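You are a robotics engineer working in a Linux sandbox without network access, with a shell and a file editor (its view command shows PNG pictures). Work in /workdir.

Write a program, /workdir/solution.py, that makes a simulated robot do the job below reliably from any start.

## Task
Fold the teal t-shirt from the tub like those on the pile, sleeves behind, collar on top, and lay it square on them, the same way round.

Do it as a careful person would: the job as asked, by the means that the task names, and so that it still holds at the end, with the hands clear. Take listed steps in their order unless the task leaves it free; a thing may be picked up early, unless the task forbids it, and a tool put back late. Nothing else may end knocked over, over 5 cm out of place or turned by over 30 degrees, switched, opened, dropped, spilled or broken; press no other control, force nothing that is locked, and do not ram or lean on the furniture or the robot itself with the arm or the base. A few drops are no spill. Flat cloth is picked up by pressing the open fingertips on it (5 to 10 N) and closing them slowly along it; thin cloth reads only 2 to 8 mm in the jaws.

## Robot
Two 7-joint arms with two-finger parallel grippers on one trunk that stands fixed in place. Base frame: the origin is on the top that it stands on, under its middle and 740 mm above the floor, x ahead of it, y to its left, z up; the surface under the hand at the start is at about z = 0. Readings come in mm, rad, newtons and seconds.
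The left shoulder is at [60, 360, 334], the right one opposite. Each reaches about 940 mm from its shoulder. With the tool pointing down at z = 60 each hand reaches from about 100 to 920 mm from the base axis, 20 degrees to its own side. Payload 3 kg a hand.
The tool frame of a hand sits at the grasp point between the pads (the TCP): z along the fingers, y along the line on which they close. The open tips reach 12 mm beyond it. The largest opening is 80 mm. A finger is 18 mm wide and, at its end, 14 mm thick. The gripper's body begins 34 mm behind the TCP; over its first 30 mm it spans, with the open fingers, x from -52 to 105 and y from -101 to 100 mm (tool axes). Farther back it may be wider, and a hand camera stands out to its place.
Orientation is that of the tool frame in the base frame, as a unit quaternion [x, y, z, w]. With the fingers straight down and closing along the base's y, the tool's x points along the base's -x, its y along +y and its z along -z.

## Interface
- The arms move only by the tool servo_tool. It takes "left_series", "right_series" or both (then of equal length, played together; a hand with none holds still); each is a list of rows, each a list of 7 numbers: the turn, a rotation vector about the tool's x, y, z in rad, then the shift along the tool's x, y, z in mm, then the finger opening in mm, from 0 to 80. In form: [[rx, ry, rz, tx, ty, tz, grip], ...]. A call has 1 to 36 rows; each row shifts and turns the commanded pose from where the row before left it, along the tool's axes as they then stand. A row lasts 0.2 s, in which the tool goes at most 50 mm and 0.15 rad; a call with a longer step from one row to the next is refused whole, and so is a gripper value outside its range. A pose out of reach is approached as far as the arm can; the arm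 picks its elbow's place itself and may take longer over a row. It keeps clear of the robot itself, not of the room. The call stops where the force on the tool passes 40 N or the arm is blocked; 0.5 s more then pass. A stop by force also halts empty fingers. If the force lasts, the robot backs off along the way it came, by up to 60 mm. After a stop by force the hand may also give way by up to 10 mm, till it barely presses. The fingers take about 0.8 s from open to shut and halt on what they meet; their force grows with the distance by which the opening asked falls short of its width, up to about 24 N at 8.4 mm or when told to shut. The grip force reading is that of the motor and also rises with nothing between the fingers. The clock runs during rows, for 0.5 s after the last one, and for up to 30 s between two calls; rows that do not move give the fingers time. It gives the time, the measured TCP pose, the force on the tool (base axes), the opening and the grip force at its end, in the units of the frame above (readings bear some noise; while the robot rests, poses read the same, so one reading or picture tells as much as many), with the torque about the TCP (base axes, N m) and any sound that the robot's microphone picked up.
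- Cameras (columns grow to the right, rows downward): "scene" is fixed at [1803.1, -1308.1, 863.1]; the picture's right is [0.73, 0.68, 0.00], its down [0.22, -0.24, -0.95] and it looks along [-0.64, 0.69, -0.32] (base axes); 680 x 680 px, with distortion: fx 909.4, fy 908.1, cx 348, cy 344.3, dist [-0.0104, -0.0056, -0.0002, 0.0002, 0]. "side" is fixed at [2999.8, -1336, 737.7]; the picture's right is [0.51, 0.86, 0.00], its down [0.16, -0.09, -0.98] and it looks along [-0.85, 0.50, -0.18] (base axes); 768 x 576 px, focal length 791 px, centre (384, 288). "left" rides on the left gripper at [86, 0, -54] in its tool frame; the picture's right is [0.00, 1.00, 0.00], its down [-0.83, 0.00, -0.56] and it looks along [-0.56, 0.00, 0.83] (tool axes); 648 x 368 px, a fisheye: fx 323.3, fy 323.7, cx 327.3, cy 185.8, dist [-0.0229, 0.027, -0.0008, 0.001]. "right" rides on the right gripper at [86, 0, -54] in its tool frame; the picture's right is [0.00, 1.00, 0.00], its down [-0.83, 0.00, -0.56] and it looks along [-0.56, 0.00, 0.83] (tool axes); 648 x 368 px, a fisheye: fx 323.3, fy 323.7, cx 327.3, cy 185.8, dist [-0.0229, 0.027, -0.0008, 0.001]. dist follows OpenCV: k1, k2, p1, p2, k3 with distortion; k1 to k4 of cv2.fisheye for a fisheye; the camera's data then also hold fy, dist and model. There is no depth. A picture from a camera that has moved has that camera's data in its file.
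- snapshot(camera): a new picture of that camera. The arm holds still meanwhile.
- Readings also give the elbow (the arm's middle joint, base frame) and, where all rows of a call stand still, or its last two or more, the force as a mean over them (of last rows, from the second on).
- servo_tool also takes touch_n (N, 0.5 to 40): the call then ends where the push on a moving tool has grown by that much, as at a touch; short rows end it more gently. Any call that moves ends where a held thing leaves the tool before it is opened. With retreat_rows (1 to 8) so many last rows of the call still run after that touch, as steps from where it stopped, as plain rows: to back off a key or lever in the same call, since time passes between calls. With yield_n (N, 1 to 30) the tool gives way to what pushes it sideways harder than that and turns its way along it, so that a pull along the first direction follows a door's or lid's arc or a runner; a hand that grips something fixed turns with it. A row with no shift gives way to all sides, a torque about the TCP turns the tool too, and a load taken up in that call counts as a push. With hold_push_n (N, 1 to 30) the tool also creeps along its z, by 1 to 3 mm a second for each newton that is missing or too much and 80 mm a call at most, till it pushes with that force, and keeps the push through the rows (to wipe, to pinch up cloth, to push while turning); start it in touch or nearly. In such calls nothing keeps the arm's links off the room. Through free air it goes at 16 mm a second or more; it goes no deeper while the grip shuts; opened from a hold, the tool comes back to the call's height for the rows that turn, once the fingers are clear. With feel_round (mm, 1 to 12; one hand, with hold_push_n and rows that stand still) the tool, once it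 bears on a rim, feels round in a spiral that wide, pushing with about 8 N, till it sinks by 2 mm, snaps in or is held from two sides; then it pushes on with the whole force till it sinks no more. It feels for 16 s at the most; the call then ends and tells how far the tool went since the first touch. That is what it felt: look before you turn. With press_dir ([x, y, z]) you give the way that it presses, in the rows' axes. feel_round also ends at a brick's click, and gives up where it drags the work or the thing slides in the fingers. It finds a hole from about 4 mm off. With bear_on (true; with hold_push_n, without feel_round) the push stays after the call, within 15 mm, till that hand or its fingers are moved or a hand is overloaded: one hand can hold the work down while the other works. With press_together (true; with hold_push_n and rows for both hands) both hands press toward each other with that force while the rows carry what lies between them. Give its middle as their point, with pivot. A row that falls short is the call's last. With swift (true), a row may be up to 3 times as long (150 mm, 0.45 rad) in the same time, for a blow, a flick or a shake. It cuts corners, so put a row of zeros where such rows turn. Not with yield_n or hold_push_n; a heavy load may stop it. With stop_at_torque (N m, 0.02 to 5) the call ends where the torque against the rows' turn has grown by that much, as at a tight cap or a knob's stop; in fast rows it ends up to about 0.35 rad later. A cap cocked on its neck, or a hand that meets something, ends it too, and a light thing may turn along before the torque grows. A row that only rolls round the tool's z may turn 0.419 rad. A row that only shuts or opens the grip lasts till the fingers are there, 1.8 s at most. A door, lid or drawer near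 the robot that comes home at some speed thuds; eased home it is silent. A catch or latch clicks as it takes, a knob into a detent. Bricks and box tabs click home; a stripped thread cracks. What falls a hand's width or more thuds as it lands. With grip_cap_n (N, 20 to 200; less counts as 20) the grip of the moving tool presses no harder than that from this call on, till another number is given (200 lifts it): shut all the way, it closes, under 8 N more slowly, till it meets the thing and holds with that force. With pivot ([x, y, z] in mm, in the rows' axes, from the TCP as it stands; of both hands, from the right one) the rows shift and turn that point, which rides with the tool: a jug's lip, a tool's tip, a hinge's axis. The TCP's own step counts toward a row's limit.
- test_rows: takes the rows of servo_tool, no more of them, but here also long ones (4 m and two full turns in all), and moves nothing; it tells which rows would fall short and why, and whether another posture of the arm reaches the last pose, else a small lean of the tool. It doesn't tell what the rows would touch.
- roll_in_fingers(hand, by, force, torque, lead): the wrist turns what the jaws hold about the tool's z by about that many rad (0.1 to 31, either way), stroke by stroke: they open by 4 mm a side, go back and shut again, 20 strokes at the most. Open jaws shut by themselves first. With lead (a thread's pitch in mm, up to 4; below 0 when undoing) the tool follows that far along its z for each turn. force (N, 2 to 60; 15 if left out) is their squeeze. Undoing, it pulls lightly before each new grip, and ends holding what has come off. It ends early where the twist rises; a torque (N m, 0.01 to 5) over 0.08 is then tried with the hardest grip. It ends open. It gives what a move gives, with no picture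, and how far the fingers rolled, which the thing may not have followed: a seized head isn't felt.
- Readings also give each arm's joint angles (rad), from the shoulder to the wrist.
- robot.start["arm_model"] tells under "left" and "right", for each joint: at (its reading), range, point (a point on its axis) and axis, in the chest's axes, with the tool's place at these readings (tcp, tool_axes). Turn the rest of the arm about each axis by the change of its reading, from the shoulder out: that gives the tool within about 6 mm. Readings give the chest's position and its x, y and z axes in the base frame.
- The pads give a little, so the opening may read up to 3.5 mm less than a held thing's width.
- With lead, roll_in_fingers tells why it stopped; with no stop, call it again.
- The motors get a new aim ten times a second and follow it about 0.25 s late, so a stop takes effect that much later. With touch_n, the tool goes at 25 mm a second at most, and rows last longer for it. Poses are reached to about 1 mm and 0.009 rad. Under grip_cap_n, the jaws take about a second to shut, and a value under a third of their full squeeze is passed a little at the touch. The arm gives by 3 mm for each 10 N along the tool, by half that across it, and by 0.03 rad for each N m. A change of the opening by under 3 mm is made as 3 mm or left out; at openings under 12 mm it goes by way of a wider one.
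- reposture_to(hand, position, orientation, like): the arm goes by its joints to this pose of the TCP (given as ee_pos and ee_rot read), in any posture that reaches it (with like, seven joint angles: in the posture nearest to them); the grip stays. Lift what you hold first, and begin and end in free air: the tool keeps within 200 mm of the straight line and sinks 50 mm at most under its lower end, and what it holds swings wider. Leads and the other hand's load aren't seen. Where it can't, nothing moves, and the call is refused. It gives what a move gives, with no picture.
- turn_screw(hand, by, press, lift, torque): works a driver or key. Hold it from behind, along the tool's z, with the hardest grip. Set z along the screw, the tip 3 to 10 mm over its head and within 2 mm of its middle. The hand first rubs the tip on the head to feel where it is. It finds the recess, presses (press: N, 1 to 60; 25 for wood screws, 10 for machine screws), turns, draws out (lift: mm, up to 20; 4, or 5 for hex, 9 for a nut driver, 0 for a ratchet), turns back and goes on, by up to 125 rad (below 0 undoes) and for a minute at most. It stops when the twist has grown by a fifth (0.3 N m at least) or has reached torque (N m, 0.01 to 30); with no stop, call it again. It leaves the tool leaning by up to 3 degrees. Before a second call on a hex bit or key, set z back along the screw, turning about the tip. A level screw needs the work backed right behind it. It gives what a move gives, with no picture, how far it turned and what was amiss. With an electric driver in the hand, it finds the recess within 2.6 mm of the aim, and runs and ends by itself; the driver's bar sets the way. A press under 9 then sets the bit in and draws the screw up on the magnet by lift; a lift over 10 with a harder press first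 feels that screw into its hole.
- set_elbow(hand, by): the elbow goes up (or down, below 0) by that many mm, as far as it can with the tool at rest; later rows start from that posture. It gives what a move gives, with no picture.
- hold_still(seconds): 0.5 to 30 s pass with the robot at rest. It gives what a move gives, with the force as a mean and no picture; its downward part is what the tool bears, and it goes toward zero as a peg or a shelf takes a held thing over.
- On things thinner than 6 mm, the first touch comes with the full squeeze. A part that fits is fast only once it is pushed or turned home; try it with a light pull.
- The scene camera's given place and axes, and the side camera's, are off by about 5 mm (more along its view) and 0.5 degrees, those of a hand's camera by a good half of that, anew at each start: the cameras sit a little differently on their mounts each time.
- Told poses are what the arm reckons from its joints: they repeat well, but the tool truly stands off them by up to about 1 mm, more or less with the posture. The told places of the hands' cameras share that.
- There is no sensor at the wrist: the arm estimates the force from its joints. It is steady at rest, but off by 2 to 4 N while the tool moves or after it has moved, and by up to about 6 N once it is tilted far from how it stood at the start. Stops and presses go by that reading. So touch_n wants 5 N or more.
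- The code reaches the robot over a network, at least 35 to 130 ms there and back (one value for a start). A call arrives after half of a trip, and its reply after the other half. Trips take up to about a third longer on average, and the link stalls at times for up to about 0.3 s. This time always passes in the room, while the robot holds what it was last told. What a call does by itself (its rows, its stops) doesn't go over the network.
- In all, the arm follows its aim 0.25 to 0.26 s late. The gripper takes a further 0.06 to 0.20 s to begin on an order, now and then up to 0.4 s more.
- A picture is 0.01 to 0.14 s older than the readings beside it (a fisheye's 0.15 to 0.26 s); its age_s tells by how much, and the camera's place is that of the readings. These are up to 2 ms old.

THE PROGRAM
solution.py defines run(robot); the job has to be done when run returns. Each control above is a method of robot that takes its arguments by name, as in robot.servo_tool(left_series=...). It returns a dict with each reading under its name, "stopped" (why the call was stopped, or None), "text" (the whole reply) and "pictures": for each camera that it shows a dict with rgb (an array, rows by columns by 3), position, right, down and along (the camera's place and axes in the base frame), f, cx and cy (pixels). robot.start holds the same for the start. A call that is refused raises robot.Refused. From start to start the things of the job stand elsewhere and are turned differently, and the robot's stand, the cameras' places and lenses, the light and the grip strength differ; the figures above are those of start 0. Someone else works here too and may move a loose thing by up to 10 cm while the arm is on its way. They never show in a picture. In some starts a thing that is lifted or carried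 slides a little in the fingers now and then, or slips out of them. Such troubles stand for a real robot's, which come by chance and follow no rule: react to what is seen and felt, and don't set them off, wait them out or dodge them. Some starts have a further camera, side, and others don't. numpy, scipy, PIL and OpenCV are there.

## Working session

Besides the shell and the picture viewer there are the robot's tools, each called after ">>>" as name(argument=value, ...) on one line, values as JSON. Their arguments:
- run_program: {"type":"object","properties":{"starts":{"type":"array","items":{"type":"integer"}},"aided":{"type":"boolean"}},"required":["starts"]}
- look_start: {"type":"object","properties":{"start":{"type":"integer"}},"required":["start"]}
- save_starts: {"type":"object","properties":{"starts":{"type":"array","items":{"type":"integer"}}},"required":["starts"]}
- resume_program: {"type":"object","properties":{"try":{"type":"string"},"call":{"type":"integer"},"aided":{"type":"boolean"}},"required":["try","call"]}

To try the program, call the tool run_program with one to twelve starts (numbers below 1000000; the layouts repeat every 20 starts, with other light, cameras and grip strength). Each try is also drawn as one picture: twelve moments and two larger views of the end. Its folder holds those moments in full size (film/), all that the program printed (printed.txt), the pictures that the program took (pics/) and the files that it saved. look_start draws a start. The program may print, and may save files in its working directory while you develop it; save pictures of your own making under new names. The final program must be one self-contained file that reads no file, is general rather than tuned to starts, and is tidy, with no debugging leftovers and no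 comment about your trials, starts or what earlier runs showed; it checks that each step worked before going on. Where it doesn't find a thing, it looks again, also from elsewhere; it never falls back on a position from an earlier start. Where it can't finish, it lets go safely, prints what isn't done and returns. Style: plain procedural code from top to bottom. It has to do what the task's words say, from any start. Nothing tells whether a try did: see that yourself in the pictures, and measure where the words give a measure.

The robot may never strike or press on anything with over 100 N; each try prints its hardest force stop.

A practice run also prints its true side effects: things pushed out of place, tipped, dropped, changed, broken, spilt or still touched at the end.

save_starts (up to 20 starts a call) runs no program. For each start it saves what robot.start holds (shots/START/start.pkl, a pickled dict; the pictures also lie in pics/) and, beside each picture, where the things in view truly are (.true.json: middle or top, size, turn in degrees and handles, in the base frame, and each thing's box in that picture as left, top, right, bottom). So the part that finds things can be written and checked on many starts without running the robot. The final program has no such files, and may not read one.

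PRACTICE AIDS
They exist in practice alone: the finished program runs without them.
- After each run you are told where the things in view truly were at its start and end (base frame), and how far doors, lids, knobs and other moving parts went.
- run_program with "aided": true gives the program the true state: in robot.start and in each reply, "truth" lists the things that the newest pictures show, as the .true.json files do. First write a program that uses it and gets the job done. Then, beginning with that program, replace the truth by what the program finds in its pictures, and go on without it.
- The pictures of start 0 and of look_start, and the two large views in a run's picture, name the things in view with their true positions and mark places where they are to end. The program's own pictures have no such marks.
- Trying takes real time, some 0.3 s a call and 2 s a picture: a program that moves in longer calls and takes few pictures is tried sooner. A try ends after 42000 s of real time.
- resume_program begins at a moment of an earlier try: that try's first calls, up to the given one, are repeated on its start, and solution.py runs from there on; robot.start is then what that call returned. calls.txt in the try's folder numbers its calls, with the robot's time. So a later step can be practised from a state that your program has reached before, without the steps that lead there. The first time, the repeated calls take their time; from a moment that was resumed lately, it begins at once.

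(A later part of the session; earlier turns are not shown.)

```bash
cd /workdir; cat dev/see.py dev/dbg.py; cat dev/mk.sh
```

```text
def hull_of(mask):
    corners = cv2.convexHull(np.argwhere(mask)[:, ::-1].astype(np.int32))
    return cv2.fillConvexPoly(np.zeros(mask.shape, np.uint8), corners, 1) > 0


def squareness(mask):
    """The share of its enclosing rectangle that a patch's hull fills."""
    size = cv2.minAreaRect(GRID[mask].astype(np.float32))[1]
    return hull_of(mask).sum() * RES ** 2 / ((size[0] + RES) * (size[1] + RES))


def bounds(mask):
    return GRID[mask].min(0), GRID[mask].max(0)


def find_things(pic):
    """The mat's far edge, the tub, the pile and the loose shirt, or None if one of them isn't seen."""
    view, valid = top_view(pic, 0.0)
    smooth = cv2.GaussianBlur(view.astype(np.float32), (0, 0), 1.5) + 4
    red, _, blue = np.moveaxis(smooth / np.median(smooth[valid & (GRID[..., 0] < 300) & (abs(GRID[..., 1]) < 450)], axis=0), -1, 0)
    mats = blobs(valid & (red < 0.72 * blue) & (red < 0.9), 100000)
    shirts = sorted(blobs(teal(view) & valid, 15000), key=squareness)
    if not mats or len(shirts) != 2 or squareness(shirts[1]) < 0.88:
        return None
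    rows = GRID_X[mats[0].sum(1) * RES > 200]
    beside = (GRID[..., 0] > rows[0] - 30) & (GRID[..., 0] < rows[-1]) & ~hull_of(shirts[1])
    tubs = blobs(ndimage.binary_opening(valid & beside & (blue > 1.3) & (red > 0.9), iterations=2), 25000)
    if not tubs:
        return None
    middle = GRID[mats[0]].mean(0)
    return rows[-1], min(tubs, key=lambda tub: np.linalg.norm(GRID[tub].mean(0) - middle)), shirts[1], shirts[0]


def extreme(mask, way):
    points = GRID[mask]
    reach = points @ unit(way)
    return points[reach > reach.max() - 2].mean(0)


def long_axis(mask):
    """The heading of the patch's longest extent that runs away from the right arm."""
    return max(range(5, 71, 2), key=lambda angle: np.ptp(GRID[mask] @ direction(angle)))


import time, os
T0 = time.time()
LOG = open("log.txt", "w")


def log(*a):
    r = S["reply"]
    st = " | ".join("%s %d,%d,%d F%d,%d,%d w%.1f f%.0f lean%d e%d,%d,%d" % (h[0], *r[h + "_ee_pos"], *r[h + "_contact_force"], r[h + "_grip_width"], r[h + "_finger_force"], np.degrees(np.arccos(min(1, -S[h][1].apply(UP)[2]))), *r[h + "_elbow"]) for h in HANDS)
    print("#t=%.1f r=%d" % (r["time_s"], time.time() - T0), *a, "|", st, file=LOG, flush=True)


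def say(*a):
    print("   ", *[np.round(x, 1).tolist() if isinstance(x, np.ndarray) else x for x in a], file=LOG, flush=True)


def log_truth(reply):
    log("snap")
    for t in reply.get("truth", []):
        if t["name"] == "teal t-shirt":
            S["truth"] = t
            say("truth", {k: t[k] for k in t if k not in ("name", "box", "corners")})


def variant():
    for i in range(100):
        try:
            os.mkdir("/workdir/dev/lock/%d" % i)
            return i
        except FileExistsError:
            pass


def run(robot):
    try:
        main(robot)
    except Exception:
        import traceback
        traceback.print_exc(file=LOG)
        LOG.flush()
        print("EXC", traceback.format_exc()[-250:])
#!/bin/bash
# mk.sh eN [mock starts]
cd /workdir; e=$1; shift
cat dev/lib.py dev/see.py dev/dbg.py dev/$e.py > solution.py
rm -rf dev/lock; mkdir -m 777 dev/lock
[ $# -gt 0 ] && python3 dev/mock.py "$@" 2>&1 | tail -40
rm -rf dev/lock; mkdir -m 777 dev/lock
```

```bash
cd /workdir; cat dev/e10.py
```

```text
HALF_OUTLINE = [(0, 162), (262, 164), (250, 205), (330, 238), (385, 150), (412, 70), (430, 46), (419, 25), (417, 0)]
OUTLINE = np.array(HALF_OUTLINE + [(u, -v) for u, v in HALF_OUTLINE[-2::-1]], float)
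FLING = [(150, 440), (209, 454), (241, 439), (96, 435), (30, 404), (111, 464), (247, 414), (300, 410), (244, 402), (169, 278), (108, 144), (54, 95), (0, 45)]
TUB_HEIGHT, OPENING = 72, 40
V = {}


def local(points, frame):
    origin, a = frame
    return np.stack([(points - origin) @ a, (points - origin) @ -across(a)], -1)


def world(u, v, frame):
    origin, a = frame
    return origin + u * a - v * across(a)


def line_heading(left, right):
    return (heading(np.asarray(left[:2]) - right[:2]) + 90) % 360 - 90


def pair(centre, z, half, phi=90, step=47):
    return {h: ([*(np.asarray(centre) + SIDE[h] * half * direction(phi)), z], phi - 90 - 90 * SIDE[h]) for h in HANDS} | {"step": step}


def held():
    """Centre, half span and heading of the line from the right hand to the left."""
    left, right = (S[h][0][:2] for h in HANDS)
    return (left + right) / 2, np.linalg.norm(left - right) / 2, line_heading(left, right)


def rise():
    legs = [{h: ([*S[h][0][:2], max(S[h][0][2], 130)],) for h in HANDS}] if min(S[h][0][2] for h in HANDS) < 125 else []
    centre, half, phi = held()
    if abs(phi - 90) > 45:
        legs += [pair(centre, 260, 230, 45 + phi / 2), pair([430, centre[1] / 2], 330, 280)]
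    return legs


def look_from(eye, hand="right", park=True):
    other = HANDS[hand == "left"]
    leg = {hand: (*camera_pose(hand, eye), 80)}
    go(*(rise() + [leg | {other: ([380, 480 * SIDE[other], 420], -90 * SIDE[other], 80)}] if park else [leg]), {"rows": 2})
    return snapshot(hand)


def shirt_in(pic, z=4.0):
    view, valid = top_view(pic, z)
    low, high, _ = S["boxes"]["pile"]
    cloth = teal(view) & valid
    shirts = blobs(cloth & ~((GRID > low - 22) & (GRID < high + 8)).all(-1) & (GRID[..., 0] < S["edge"] + 40), 12000)
    if not shirts:
        raise Trouble("the shirt isn't in view")
    S["print"] = (shirts[0] & ~cloth).sum() * RES ** 2
    return shirts[0]


def look(height=700, z=4.0):
    return shirt_in(look_from([S["centre"][0], min(S["centre"][1], 100), height]), z)


def print_of(pic, z, pile):
    view = top_view(pic, z)[0].astype(float)
    mark = ndimage.binary_erosion(hull_of(pile), iterations=8) & (view[..., 0] > 1.6 * view[..., 1])
    return GRID[mark].mean(0) if mark.any() else GRID[pile].mean(0)


def pile_in(pic, z):
    view, valid = top_view(pic, z)
    return min(blobs(teal(view) & valid, 15000), key=lambda patch: np.linalg.norm(GRID[patch].mean(0) - S["pile"][0]))


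def measure_pile(pic, top):
    patch = pile_in(pic, top - 8)
    centre, size, angle = cv2.minAreaRect(GRID[patch].astype(np.float32))
    a = max((direction(angle + k) for k in (0, 90, 180, 270)), key=lambda d: d @ (print_of(pic, top, patch) - centre))
    S["pile"] = (np.array(centre), a)
    S["size"] = np.ptp(local(GRID[patch], S["pile"]), axis=0) + 1
    S["boxes"]["pile"] = (*bounds(patch), top)
    say("pile", S["pile"][0], round(heading(a), 1), S["size"], "top", round(top, 1))


def look_at_pile(height=560):
    return look_from([*(S["pile"][0] + [20, 0]), height])


def survey():
    for eye in ([480, 90, 700], [430, 180, 700], [530, -120, 700]):
        pic = look_from(eye)
        things = find_things(pic)
        if things:
            break
    else:
        raise Trouble("the shirt, the tub, the mat and the pile weren't all found")
    S["edge"], tub, pile, _ = things
    low, high = bounds(tub)
    S["boxes"]["tub"] = (low - [0, 10], high, TUB_HEIGHT)
    S["pile"] = (GRID[hull_of(pile)].mean(0), None)
    above = look_at_pile()
    gaps = [print_of(pic, z, pile_in(pic, z)) - print_of(above, z, pile_in(above, z)) for z in (20.0, 60.0)]
    measure_pile(above, float(np.clip(20 + 40 * gaps[0][1] / (gaps[0][1] - gaps[1][1] + 1e-6), 20, 120)))
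    say("edge", S["edge"], "tub", low, high)
    S["centre"] = np.array([S["edge"] - 190, (low[1] + S["boxes"]["pile"][1][1]) / 2])
    return shirt_in(pic)


def clearance(points):
    """How far the points are inside the free part of the table (mm)."""
    gaps = [S["edge"] + 20 - points[..., 0]] + [np.linalg.norm(points - post, axis=-1) - radius for post, radius in POSTS]
    gaps += [np.maximum(low - points, points - high).max(-1) for low, high, _ in S["boxes"].values()]
    return np.min(gaps, 0)


def place(poses, footprint, ahead):
    """Where a lay should end and which way it should run, given the hands' poses and the cloth's outline from that end."""
    ends = GRID[(abs(GRID[..., 1] - S["centre"][1]) < 130) & (GRID[..., 0] < S["edge"] + 20) & (GRID % 10 == 0).all(-1)]
    rim = np.concatenate([np.linspace(a, b, int(np.linalg.norm(b - a) / 50) + 1, endpoint=False) for a, b in zip(footprint, np.roll(footprint, -1, 0))])
    best = (np.inf,)
    for turn in range(-30, 31, 5):
        way, left = direction(ahead + turn), direction(90 + turn)
        cost = 0.02 * turn ** 2 + 0.04 * np.maximum(35 - clearance(ends[:, None] - rim[:, :1] * way + rim[:, 1:] * left).min(1), 0) ** 2
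        for hand, short, aside, z in poses:
            at = ends - short * way + aside * left
            span = np.hypot(np.linalg.norm(at - SHOULDER[hand][:2], axis=1) - 88, z - 127)
            cost += 0.003 * (np.maximum(290 - span, 0) ** 2 + np.maximum(span - 660, 0) ** 2)
            cost += 0.005 * np.maximum(250 - np.linalg.norm(at - SHOULDER[HANDS[hand == "left"]][:2], axis=1), 0) ** 2
        cost += 0.0005 * (ends[:, 0] - S["edge"]) ** 2 * (ahead == 0)
        best = min(best, (cost.min(), tuple(ends[cost.argmin()]), turn))
    say("place", round(best[0]), np.array(best[1]), best[2])
    return np.array(best[1]), direction(ahead + best[2]), 90 + best[2]


def spot(mask, wish, closing):
    """The place nearest to the wished one at which both open fingers rest on the cloth."""
    depth = cv2.distanceTransform(mask.astype(np.uint8), cv2.DIST_L2, 5) * RES
    points = GRID[mask]
    points = points[np.argsort(np.linalg.norm(points - wish, axis=1))[:1500]]
    under = [ndimage.map_coordinates(depth, ((points + way * closing * (OPENING / 2 + 1) - GRID[0, 0]) / RES).T, order=1) for way in (1, -1)]
    return points[np.argmin(np.linalg.norm(points - wish, axis=1) + 4 * np.maximum(6 - np.minimum(*under), 0))]


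def holding(*hands):
    return all(1 < S["reply"][h + "_grip_width"] < 22 for h in hands or HANDS)


def pinch(spots, *approach, opening=OPENING, floor=0):
    say("pinch", *[x for h, (xy, yaw) in spots.items() for x in (h, np.array(xy), round(yaw))])
    above, near, on = ({h: ([*xy, floor + z], yaw, opening) for h, (xy, yaw) in spots.items()} for z in (120, 46, 18))
    go(*approach, above, near | {"level": True}, on | {"level": True, "rows": 2})
    send({h: [(*S[h], grip) for grip in [opening] * 4 + [0]] for h in spots}, hold_push_n=7, grip_cap_n=20)
    if holding(*spots):
        return True
    set_fingers(opening, spots)
    go({h: (S[h][0] + [0, 0, 115],) for h in spots})
    return False


def pinch_pair(left, right, **options):
    phi, centre, half = line_heading(left, right), (left + right) / 2, np.linalg.norm(left - right) / 2
    approach = pair(centre, 260, 230, 45 + phi / 2) if abs(phi - 90) > 45 else pair(centre, 280, max(half, 140), phi)
    return pinch({"left": (left, phi - 180), "right": (right, phi)}, approach, **options)


def tip_grasp(hand, tip, outward, inset):
    """The cost, place and yaw of the best pinch that sweeps a tip's cloth outward against the other finger."""
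    idle = {h: S[h] for h in HANDS if h != hand}
    choices = []
    for swing in (-36, -24, -12, 0, 12):
        xy = tip - inset * direction(outward + swing)
        for yaw in outward + swing + np.arange(-450, 451, 180):
            if wrist_turn(hand, xy, yaw) < 145 and abs(yaw + 70 * SIDE[hand]) < 170:
                choices.append((0.2 * abs(swing) + 0.03 * abs(yaw + 90 * SIDE[hand]) + lean({hand: ([*xy, 15], yaw)} | idle, True)[1], tuple(xy), yaw))
    return min(choices)


def follow(end, way, path, half, phi, step=35):
    """Legs for both hands along (distance short of the end, height) points."""
    return [pair(end - way * short, z, half, phi, step) for short, z in path]


def carry(*legs, **options):
    go(*legs, **options)
    if not holding():
        raise Trouble("the shirt slipped out of the fingers")


def stretch(centre, z, half, most, phi):
    carry({h: (S[h][0] + [0, 0, 60],) for h in HANDS}, pair(centre, z, min(half, held()[1]), phi))
    carry(pair(centre, z, most, phi, step=6), touch_n=5)
    say("half", round(held()[1]))
    return held()[1] - 4


def let_go(way, opening=26):
    set_fingers(opening)
    go({h: (S[h][0] + [*(way * 10), 30], S[h][1]) for h in HANDS}, {h: (S[h][0] + [*(way * 10), 110],) for h in HANDS})


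def take_by_tips(mask):
    axis = long_axis(mask)
    outward = axis - 38
    near, far = extreme(mask, -direction(axis - 5)), extreme(mask, direction(outward))
    aside = np.minimum(near + min(np.linalg.norm(far - near), 240) * direction(-15), [S["edge"] - 10, np.inf])
    inset = 5
    for _ in range(5):
        hand, (cost, *grasp) = "right", tip_grasp("right", far, outward, inset)
        say("far", far, round(outward), round(cost))
        if cost > 28:
            go({"right": ([430, -250, 400], 90)})
            hand, (cost, *grasp) = "left", tip_grasp("left", far, outward, inset)
        if not pinch({hand: grasp}):
            inset += 5
        elif hand == "right":
            go({hand: (S[hand][0] + [0, 0, 45],)}, {hand: ([*aside, 80], pitched(90, -35))})
            break
        else:
            far, outward = aside - [0, 15], -30
            go({hand: (S[hand][0] + [0, 0, 45],)}, {hand: ([*aside, 80],)}, {hand: ([*far, 28],)})
            set_fingers(44, [hand])
        mask = look()
        gap = np.linalg.norm(GRID - far, axis=-1)
        far = extreme(mask & (gap < gap[mask].min() + 50), direction(outward))
    else:
        raise Trouble("the far sleeve couldn't be pinched")
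    for inset in (5, 10, 16):
        mask = shirt_in(look_from([max(near[0] + 20, 410), near[1] + 80, 600], "left", park=False))
        tip = extreme(mask, -direction(axis - 25))
        say("near", near, tip)
        if pinch({"left": tip_grasp("left", tip, axis + 167, inset)[1:]}):
            return
    raise Trouble("the near sleeve couldn't be pinched")


def take_by_end(mask, outward, depth, width):
    """Pinches the two corners of the end that lies outward, within depth of it; width weighs how far out to the sides they lie."""
    for _ in range(3):
        reach = GRID @ outward
        end = mask & (reach > reach[mask].max() - depth)
        corners = [extreme(end, outward + width * SIDE[h] * across(outward) * np.sign(outward[0])) for h in HANDS]
        line = unit(corners[0] - corners[1])
        if np.linalg.norm(corners[0] - corners[1]) < 140:
            raise Trouble("the shirt's end lies bunched")
        if pinch_pair(*(spot(mask, corner - 10 * SIDE[h] * line, across(line)) for h, corner in zip(HANDS, corners))):
            return
        mask = look()
    raise Trouble("the shirt's corners couldn't be pinched")


def lay_by_cuffs():
    poses = [(h, short, aside * SIDE[h], z) for h in HANDS for short, aside, z in ((320, 200, 330), (0, 200, 65), (220, 125, 15))]
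    end, way, phi = place(poses, np.array([(-20, 215), (130, 190), (270, 150), (270, -150), (130, -190), (-20, -215)]), 180)
    half = stretch(end - 200 * way, 390, 160, 235, phi)
    carry(*follow(end, way, [(200 + swing, 390) for swing in (80, 80, -50, -80, -80, 50, 80, 80, -50, -80, -80)], half, phi, 140), swift=True)
    carry(*follow(end, way, [(320, 330), (60, 85), (0, 65)], half, phi, 40))
    set_fingers(44)
    return -way


def fling():
    poses = [(h, short, 145 * SIDE[h], z) for h in HANDS for short, z in ((300, 410), (30, 404), (0, 45))]
    poses += [(h, short, 85 * SIDE[h] * side, 15) for h in HANDS for short, side in ((0, 1), (365, -1))]
    end, way, phi = place(poses, OUTLINE - [20, 0], 0)
    half = stretch(end - 150 * way, 450, 120, 170, phi)
    carry(*follow(end, way, FLING[1:], half, phi, 149), swift=True)
    set_fingers(44)
    return way


def fit_shirt(mask, toward):
    small = cv2.copyMakeBorder(mask[::2, ::2].astype(np.float32) * 2 - 1, 85, 85, 85, 85, cv2.BORDER_CONSTANT, value=-1)
    best = (-np.inf,)
    for angle in toward + np.arange(-24, 25, 2):
        a = direction(angle)
        shape = np.array([world(u - 215, v, (np.zeros(2), a)) for u, v in OUTLINE]) / (2 * RES) + 85
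        stamp = cv2.fillPoly(np.zeros((171, 171), np.float32), [np.round(shape[:, ::-1] * 8).astype(np.int32)], 1, shift=3)
        _, score, _, (j, i) = cv2.minMaxLoc(cv2.matchTemplate(small, stamp, cv2.TM_CCORR))
        best = max(best, (score / stamp.sum(), tuple(GRID[2 * i, 2 * j] - 215 * a), tuple(a)))
    frame = (np.array(best[1]), np.array(best[2]))
    q = local(GRID[mask], frame)
    vs = np.arange(-120, 121, 4)
    top = np.array([q[abs(q[:, 1] - v) < 2.5, 0].max(initial=0) for v in vs])
    shifts = np.arange(-30, 31, 2)
    us, ws = np.array(HALF_OUTLINE[:2:-1]).T
    misfit = [np.polyfit(vs, top - np.interp(abs(vs - d), ws, us), 1, full=True)[1][0] for d in shifts]
    shift = shifts[np.argmin(misfit)]
    neck = world(top[abs(vs - shift) < 60].max(), shift, frame)
    band = q[q[:, 0] < q[:, 0].min() + 90]
    hem = world(np.percentile(q[abs(q[:, 1]) < 100, 0], 0.5) - 2, band[:, 1].mean(), frame)
    say("fit", round(best[0], 3), "neck", neck, "hem", hem, "len", round(np.linalg.norm(neck - hem)), "hemwidth", round(np.ptp(band[:, 1])), "misfit", round(np.sqrt(min(misfit) / len(vs)), 1), "print", S["print"])
    return (hem, unit(neck - hem)), np.linalg.norm(neck - hem), best[0]


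def outer(q, u, side):
    return (q[abs(q[:, 0] - u) < 8, 1] * side).max(initial=0)


def fold_under(mask, frame, length, side):
    q = local(GRID[mask], frame)
    u_hem = q[abs(q[:, 1] - side * V["w_hem"]) < 24, 0].min()
    far, near = world(u_hem + 18, side * V["w_hem"], frame), world(length - 44, side * V["w_sh"], frame)
    out = -side * across(frame[1])
    if not pinch_pair(*((far, near) if out[1] > 0 else (near, far))):
        raise Trouble("the fold line couldn't be pinched")
    centre, half, phi = held()
    high = 238 - V["w_sh"] + V["extra"]
    carry(*follow(centre, out, [(10, 35), (high - 22, high), (high - 16, high + 3)], half + 2, phi), {"rows": 2},
          *follow(centre, out, [(high - 22, high - 26), (15, 36), (0, 30)], half + 2, phi, 25))
    let_go(out)


def strip_frame(mask, frame):
    q = local(GRID[mask], frame)
    us = np.arange(30, 370, 10)
    edges = np.array([[-outer(q, u, -1), outer(q, u, 1)] for u in us])
    k, c = np.polyfit(us, edges.mean(1), 1)
    say("widths", np.ptp(edges, axis=1)[::4].round(), "off", round(c), round(c + 430 * k), "len", round(np.ptp(q[:, 0])))
    origin = world(0, c, frame)
    frame = (origin, unit(world(100, c + 100 * k, frame) - origin))
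    return frame, local(GRID[mask], frame)


def onto_pile(frame, q):
    (middle, way), top = S["pile"], S["boxes"]["pile"][2]
    hang = S["size"][0] - 8
    u = q[:, 0].max() - hang - 10
    if not pinch_pair(*sorted((world(u, side * V["lane"], frame) for side in (1, -1)), key=lambda p: -p[1]), opening=44):
        raise Trouble("the folded strip couldn't be pinched")
    centre, half, phi = held()
    half += 1
    phi_end = heading(way) + 90
    S["boxes"]["pile"] = (*S["boxes"]["pile"][:2], top + 10)
    for short in range(0, 180, 10):
        end = middle + way * (S["size"][0] / 2 - 15 - short)
        down = follow(end, way, [(15, top + 42), (0, top + 36)], half, phi_end, 40)
        cost = lean({h: down[-1][h] for h in HANDS})[1]
        over = follow(end, way, [(hang + 13, top + hang + 28)], half, phi_end, 47)
        tracks = cost < V["most"] and plan([pair(centre, top + hang + 28, half, phi), *over, {}, *down])
        if tracks:
            break
    else:
        raise Trouble("the pile is out of the left arm's reach")
    say("short", short, round(cost))
    send(tracks)
    let_go(way, 32)
    go(pair(middle + [-40, 100], 300, 140))
    if short:
        look_at_pile(460)
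        if pinch({"right": (end - 12 * way, phi_end)}, floor=top + 2):
            go({"right": (S["right"][0] + [0, 0, V["up"]],)}, {"right": (S["right"][0] + [*(way * (short + 4)), V["up"]],), "step": 20})
            set_fingers(32, ["right"])
            go({"right": (S["right"][0] + [0, 0, 110],)})


def main(robot):
    S.update(robot=robot, grip=dict(left=80, right=80))
    note(robot.start)
    v = variant()
    V.update(zip(("w_hem", "w_sh", "extra", "lane"), [(70, 80, 38, 53), (70, 80, 24, 53), (66, 77, 24, 47), (70, 80, 24, 60)][v % 4]))
    V.update(most=40 if v % 2 else 25, up=14 if v % 3 else 6)
    print("VARIANT", v, *V.values())
    S["stage"] = "heap"
    mask = survey()
    take_by_tips(mask)
    for again in (False, True):
        if again:
            take_by_end(mask, -outward, 200, 1.5)
        outward = lay_by_cuffs()
        S["stage"] = "flat"
        take_by_end(look(), outward, 130, 0.7)
        outward = fling()
        mask = look()
        frame, length, score = fit_shirt(mask, heading(-outward))
        if score > 0.7 and length > 395:
            break
    else:
        return
    for side in (1, -1):
        fold_under(mask, frame, length, side)
        if side < 0:
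            S["stage"] = "strip"
            measure_pile(look_at_pile(), S["boxes"]["pile"][2])
        mask = look(560 if side < 0 else 700, 8.0)
    onto_pile(*strip_frame(mask, frame))
    middle = S["pile"][0]
    look_at_pile(460)
    r = pitched(90, -20)
    go({"right": (np.array([*middle, 50]) - 330 * r.apply([-0.56, 0, 0.83]) - r.apply(CAMERA_AT), r)})
    snapshot("right")
```

```bash
cd /workdir; cat dev/fin.py dev/stages.py dev/tools.py dev/mock.py; ls runs | tail -14; python3 dev/fin.py 016
```

```text
"""fin.py RUN [starts]: last top look and last oblique look of each try -> /tmp/m.png"""
import sys; sys.path.insert(0,'/workdir/dev')
from tools import *
run=sys.argv[1]; only=sys.argv[2:]
ds=[d for d in sorted(glob.glob(f'/workdir/runs/{run}_*'),key=lambda d:int(d.split('start')[-1])) if not only or d.split('start')[-1] in only]
ims=[];lab=[]
for d in ds:
    fs=looks(d,150); tops=[f for f in fs if 440<load(f)['position'][2]<480]
    if not tops: continue
    p=load(tops[-1]); x,y,_=p['position']; x-=20
    im=ortho(p,x-170,x+150,y-150,y+150,z=52,res=1.0)[:320,:300].copy(); cv2.rectangle(im,(150-94,170-114),(150+94,170+114),(255,0,255),1)
    o=load(fs[-1])['rgb'][20:340,160:490]
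    ims.append(np.hstack([im,o]) if not os.environ.get('TOP') else im); lab.append('s'+d.split('start')[-1]+' '+open(d+'/printed.txt').readline().strip()[8:])
grid(ims,4 if os.environ.get('TOP') else 2,'/tmp/m.png',lab)
"""stages.py RUN res first last starts: maps of the mat looks (python slice of them) -> /tmp/m.png"""
import sys,re; sys.path.insert(0,'/workdir/dev')
from tools import *
run,res,a,b=sys.argv[1],float(sys.argv[2]),int(sys.argv[3]),int(sys.argv[4]); ims=[];lab=[]; n=b-a
for s in sys.argv[5:]:
    d=f'/workdir/runs/{run}_start{s}'; T=open(d+'/log.txt').read()
    e=float(re.search(r'edge (\S+)',T)[1]); py=float(re.search(r'pile \[\S+ (\S+)\]',T)[1])
    fs=[f for f in looks(d,500) if abs(load(f)['position'][1]-py)>30][a:b or None]
    for k in range(n):
        ims.append(ortho(load(fs[k]),e-520,e+50,py+70,py+650,z=4,res=res) if k<len(fs) else np.zeros((9,9,3),np.uint8)); lab.append(f's{s} '+os.path.basename(fs[k])[:-4] if k<len(fs) else '')
grid(ims,int(os.environ.get('C',n)),'/tmp/m.png',lab)
import json,glob,sys,os
import numpy as np, cv2
from PIL import Image
sys.path.insert(0,'/workdir/dev')
from lib import *
def load(f):
    p=json.load(open(f[:-4]+'.json'))
    p['rgb']=np.array(Image.open(f).convert('RGB'))
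    return p
def ortho(pic,x0=0,x1=800,y0=-500,y1=500,z=0.0,res=1.0):
    X,Y=np.meshgrid(np.arange(x0,x1,res),np.arange(y0,y1,res),indexing='ij')
    uv=project(pic,np.stack([X,Y,np.full_like(X,z,dtype=float)],-1))
    return cv2.remap(pic['rgb'],uv[...,0],uv[...,1],cv2.INTER_LINEAR)
def grid(ims,cols,out='/tmp/m.png',labels=None):
    h=max(i.shape[0] for i in ims);w=max(i.shape[1] for i in ims)
    W=np.zeros((h*((len(ims)+cols-1)//cols),w*cols,3),np.uint8)
    for k,i in enumerate(ims):
        i=np.ascontiguousarray(i)
        if labels: cv2.putText(i,str(labels[k]),(3,12),0,0.42,(255,255,0),1,cv2.LINE_AA)
        W[(k//cols)*h:(k//cols)*h+i.shape[0],(k%cols)*w:(k%cols)*w+i.shape[1]]=i
    Image.fromarray(W).save(out)
def outline(im,m,col=(255,0,255)):
    im=im.copy(); im[m&~ndimage.binary_erosion(m)]=col; return im
def looks(d,zmin=450):
    out=[]
    for f in sorted(glob.glob(d+'/pics/*.png')):
        if f.endswith(('left.png','right.png')) and '/000_' not in f and json.load(open(f[:-4]+'.json'))['position'][2]>zmin: out.append(f)
    return out
"""Kinematic stand-in for the robot: catches crashes, over-long rows and reach trouble before a slow run. Hand pictures are drawn from a flat map."""
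import pickle,json,sys,os,numpy as np,importlib.util,cv2
from scipy.spatial.transform import Rotation as Rot
class Refused(Exception): pass
SH={'left':np.array([60,360,334.]),'right':np.array([60,-360,334.])}
def chain(h,p,r):
    z=r.apply([0,0,1]); top=p-207*z; t=SH[h]-top; side=t-(t@z)*z; w=top+88*side/np.linalg.norm(side)
    d=w-SH[h]; L=min(np.linalg.norm(d),718); d/=np.linalg.norm(d); a=(326.6**2-392.8**2+L*L)/(2*L); up=np.array([0,0,1.])-d[2]*d; up/=np.linalg.norm(up)
    e=SH[h]+a*d+np.sqrt(max(326.6**2-a*a,0))*up
    P=[SH[h]-[0,0,k] for k in (300,200,100)]+list(np.linspace(SH[h],e,5))+list(np.linspace(e,w,7)[1:])+[top-40*z,top+20*z,top+80*z]
    return np.array(P),np.array([85]*3+[85,70,70,70,80]+[75,65,70,75,80,80]+[50,50,50.])
class Mock:
    Refused=Refused
    def __init__(s,n):
        s.start=pickle.load(open(f'/workdir/shots/{n}/start.pkl','rb'))
        s.start['truth']=json.load(open(f'/workdir/shots/{n}/pics/000_scene.true.json'))['things']
        s.st={k:v for k,v in s.start.items() if k!='pictures'}; s.polys=lambda s:[]; s.gap=1e9; s.warn=set()
    def servo_tool(s,left_series=None,right_series=None,swift=False,**kw):
        k=3 if swift else 1
        if left_series and right_series: assert len(left_series)==len(right_series)
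        tr={}
        if kw.get('touch_n'): left_series,right_series=left_series[:7],right_series[:7]
        for h,rows in (('left',left_series),('right',right_series)):
            p=np.array(s.st[h+'_ee_pos'],float); r=Rot.from_quat(s.st[h+'_ee_rot']); tr[h]=[(p,r)]
            if not rows: continue
            assert 1<=len(rows)<=36
            json.dumps(rows); tr[h]=[]
            for w in rows:
                assert np.linalg.norm(w[3:6])<=50*k and np.linalg.norm(w[:3])<=0.15*k and 0<=w[6]<=80,w
                p=p+r.apply(w[3:6]); r=r*Rot.from_rotvec(w[:3]); tr[h].append((p,r))
                z=r.apply([0,0,1]); t=SH[h]-(p-207*z); al=t@z; d=np.hypot(al,np.linalg.norm(t-al*z)-88)
                if not 222<d<712: s.warn.add('t=%.0f %s wrist %d'%(s.st['time_s'],h,round(d,-1)))
                x=r.apply([-1,0,0]); az=np.degrees(np.arctan2(*(p-SH[h])[1::-1])); sg=1 if h=='left' else -1
                q=(np.degrees(np.arctan2(x[1],x[0]))-az+45*sg+180)%360-180
                if abs(q)>155: s.warn.add('t=%.0f %s q7'%(s.st['time_s'],h))
            if h=='left' and rows[-1][6]==44 and s.st['left_grip_width']<5 and not right_series: s.moved=p[:2]
            s.st[h+'_ee_pos']=p.round(1).tolist(); s.st[h+'_ee_rot']=r.as_quat().tolist(); s.st[h+'_grip_width']=max(rows[-1][6],3.5)
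        B=np.array([[x,y,z] for x,y in ((-52,-100),(-52,100),(-52,0),(45,100),(45,-100),(105,0)) for z in (-34,-64)]+[[0,0,0]]+[[x,y,z] for x,y in ((50,0),(-50,0),(0,50),(0,-50)) for z in (-130,-200,-280)],float)
        for i in range(max(map(len,tr.values()))):
            a,b=(tr[h][min(i,len(tr[h])-1)] for h in SH)
            g=np.linalg.norm((a[0]+a[1].apply(B))[:,None]-(b[0]+b[1].apply(B)),axis=-1).min()
            if g<0 and min(a[0][2],b[0][2])>-1: s.warn.add('t=%.0f hands %d'%(s.st['time_s'],round(g,-1)))
            (pa,ra),(pb,rb)=chain('left',*a),chain('right',*b)
            g=(np.linalg.norm(pa[:,None]-pb,axis=-1)-ra[:,None]-rb)
            g[-3:,-3:]=99; g=g.min()
            if g<-6: s.warn.add('t=%.0f ARMS %d'%(s.st['time_s'],round(g,-1)))
        s.st['time_s']+=0.5+0.2*len(left_series or right_series)
        return dict(s.st,pictures={})
    def test_rows(s,**kw): return dict(s.st,**{'every row is in reach':''})
    def snapshot(s,camera):
        pic=dict(s.start['pictures'][camera])
        if camera in SH:
            p=np.array(s.st[camera+'_ee_pos']); r=Rot.from_quat(s.st[camera+'_ee_rot'])
            pic.update(position=p+r.apply([86,0,-54]),right=r.apply([0,1,0]),down=r.apply([-.826,0,-.564]),along=r.apply([-.564,0,.826]))
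            im=np.full((368,648,3),(190,140,90),np.uint8)
            for poly,z,col in s.polys(s):
                poly=np.array(poly,float); poly=np.concatenate([np.linspace(a,b,12) for a,b in zip(poly,np.roll(poly,-1,0))])
                cv2.fillPoly(im,[s.mod.project(pic,np.c_[poly,np.full(len(poly),z)]).round().astype(np.int32)],col)
            pic['rgb']=im
        return dict(time_s=s.st['time_s'],truth=s.st['truth'],pictures={camera:pic})
def load():
    os.chdir('/tmp'); sp=importlib.util.spec_from_file_location('sol','/workdir/solution.py'); m=importlib.util.module_from_spec(sp); sp.loader.exec_module(m); return m
if __name__=='__main__':
    for n in sys.argv[1:]:
        m=load(); r=Mock(int(n)); r.mod=m
        T=r.start['truth']; px,py=[t for t in T if t['name'].startswith('folded')][0]['centre'][:2]; tx,ty=[t for t in T if 'tub' in t['name']][0]['centre'][:2]
        sh=[t for t in T if t['name']=='teal t-shirt'][0]; N,F=np.array(sh['own_corners'])[2:,:2]; a=(F-N)/np.linalg.norm(F-N); nn=np.array([-a[1],a[0]])
        rect=lambda x,y,w,h:[(x-w,y-h),(x+w,y-h),(x+w,y+h),(x-w,y+h)]
        place=m.place
        def spy(*k):
            out=place(*k); m.S['end']=out; return out
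        m.place=spy
        def polys(s):
            st=m.S.get('stage','flat'); TE=(40,110,100)
            out=[(rect(px-6,py+359,177,227),0,(110,108,108)),(rect(tx,ty,150,115),30,(235,225,210)),(rect(px,py,114,94),34,TE),(rect(px+85,py,10,40),42,(200,40,30))]
            a=getattr(s,'moved',F)-N; a=a/np.linalg.norm(a); nn=np.array([-a[1],a[0]])
            if st=='heap': return out+[([N+a*u+nn*v for u,v in [(-18,-4),(-10,25),(-5,70),(70,110),(150,165),(220,82),(216,9),(180,-50),(110,-115),(60,-70),(20,-50),(-10,-25)]],4,TE)]
            end,way,_=m.S['end']; e=np.array([-way[1],way[0]])
            if not m.S.get('flung'): return out+[([end-way*u+e*v for u,v in [(-20,215),(130,190),(260,140),(260,-140),(130,-190),(-20,-215)]],4,TE)]
            half={'flat':[(0,162),(262,164),(250,205),(330,238),(385,150),(412,70),(430,46),(419,25),(417,0)],'strip':[(0,88),(405,88),(430,46),(417,0)],'pack':[(200,90),(410,90),(430,46),(417,0)]}[st]
            return out+[([end-way*(u-20)+e*v for u,v in half+[(u,-v) for u,v in half[::-1]]],4,TE),([end-way*(u-20)+e*v for u,v in rect(250,0,30,40)],4,(200,40,30))]
        fl=m.fling
        def spy2(*k):
            out=fl(*k); m.S['flung']=1; return out
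        m.fling=spy2
        r.polys=polys
        import time; t0=time.process_time(); m.run(r); L=open('/tmp/log.txt').read().split('\n')
        print(n,'t=%.0f cpu=%.0f'%(r.st['time_s'],time.process_time()-t0),[' '.join(l.split()[1:]) for l in L if 'place' in l],[l.split()[-1] for l in L if 'far' in l],[l.strip() for l in L if 'short' in l],' '.join(sorted(r.warn)))
015_start7
015_start9
016_start102
016_start103
016_start104
016_start105
016_start106
016_start107
016_start111
016_start112
016_start116
016_start117
016_start120
016_start123
```

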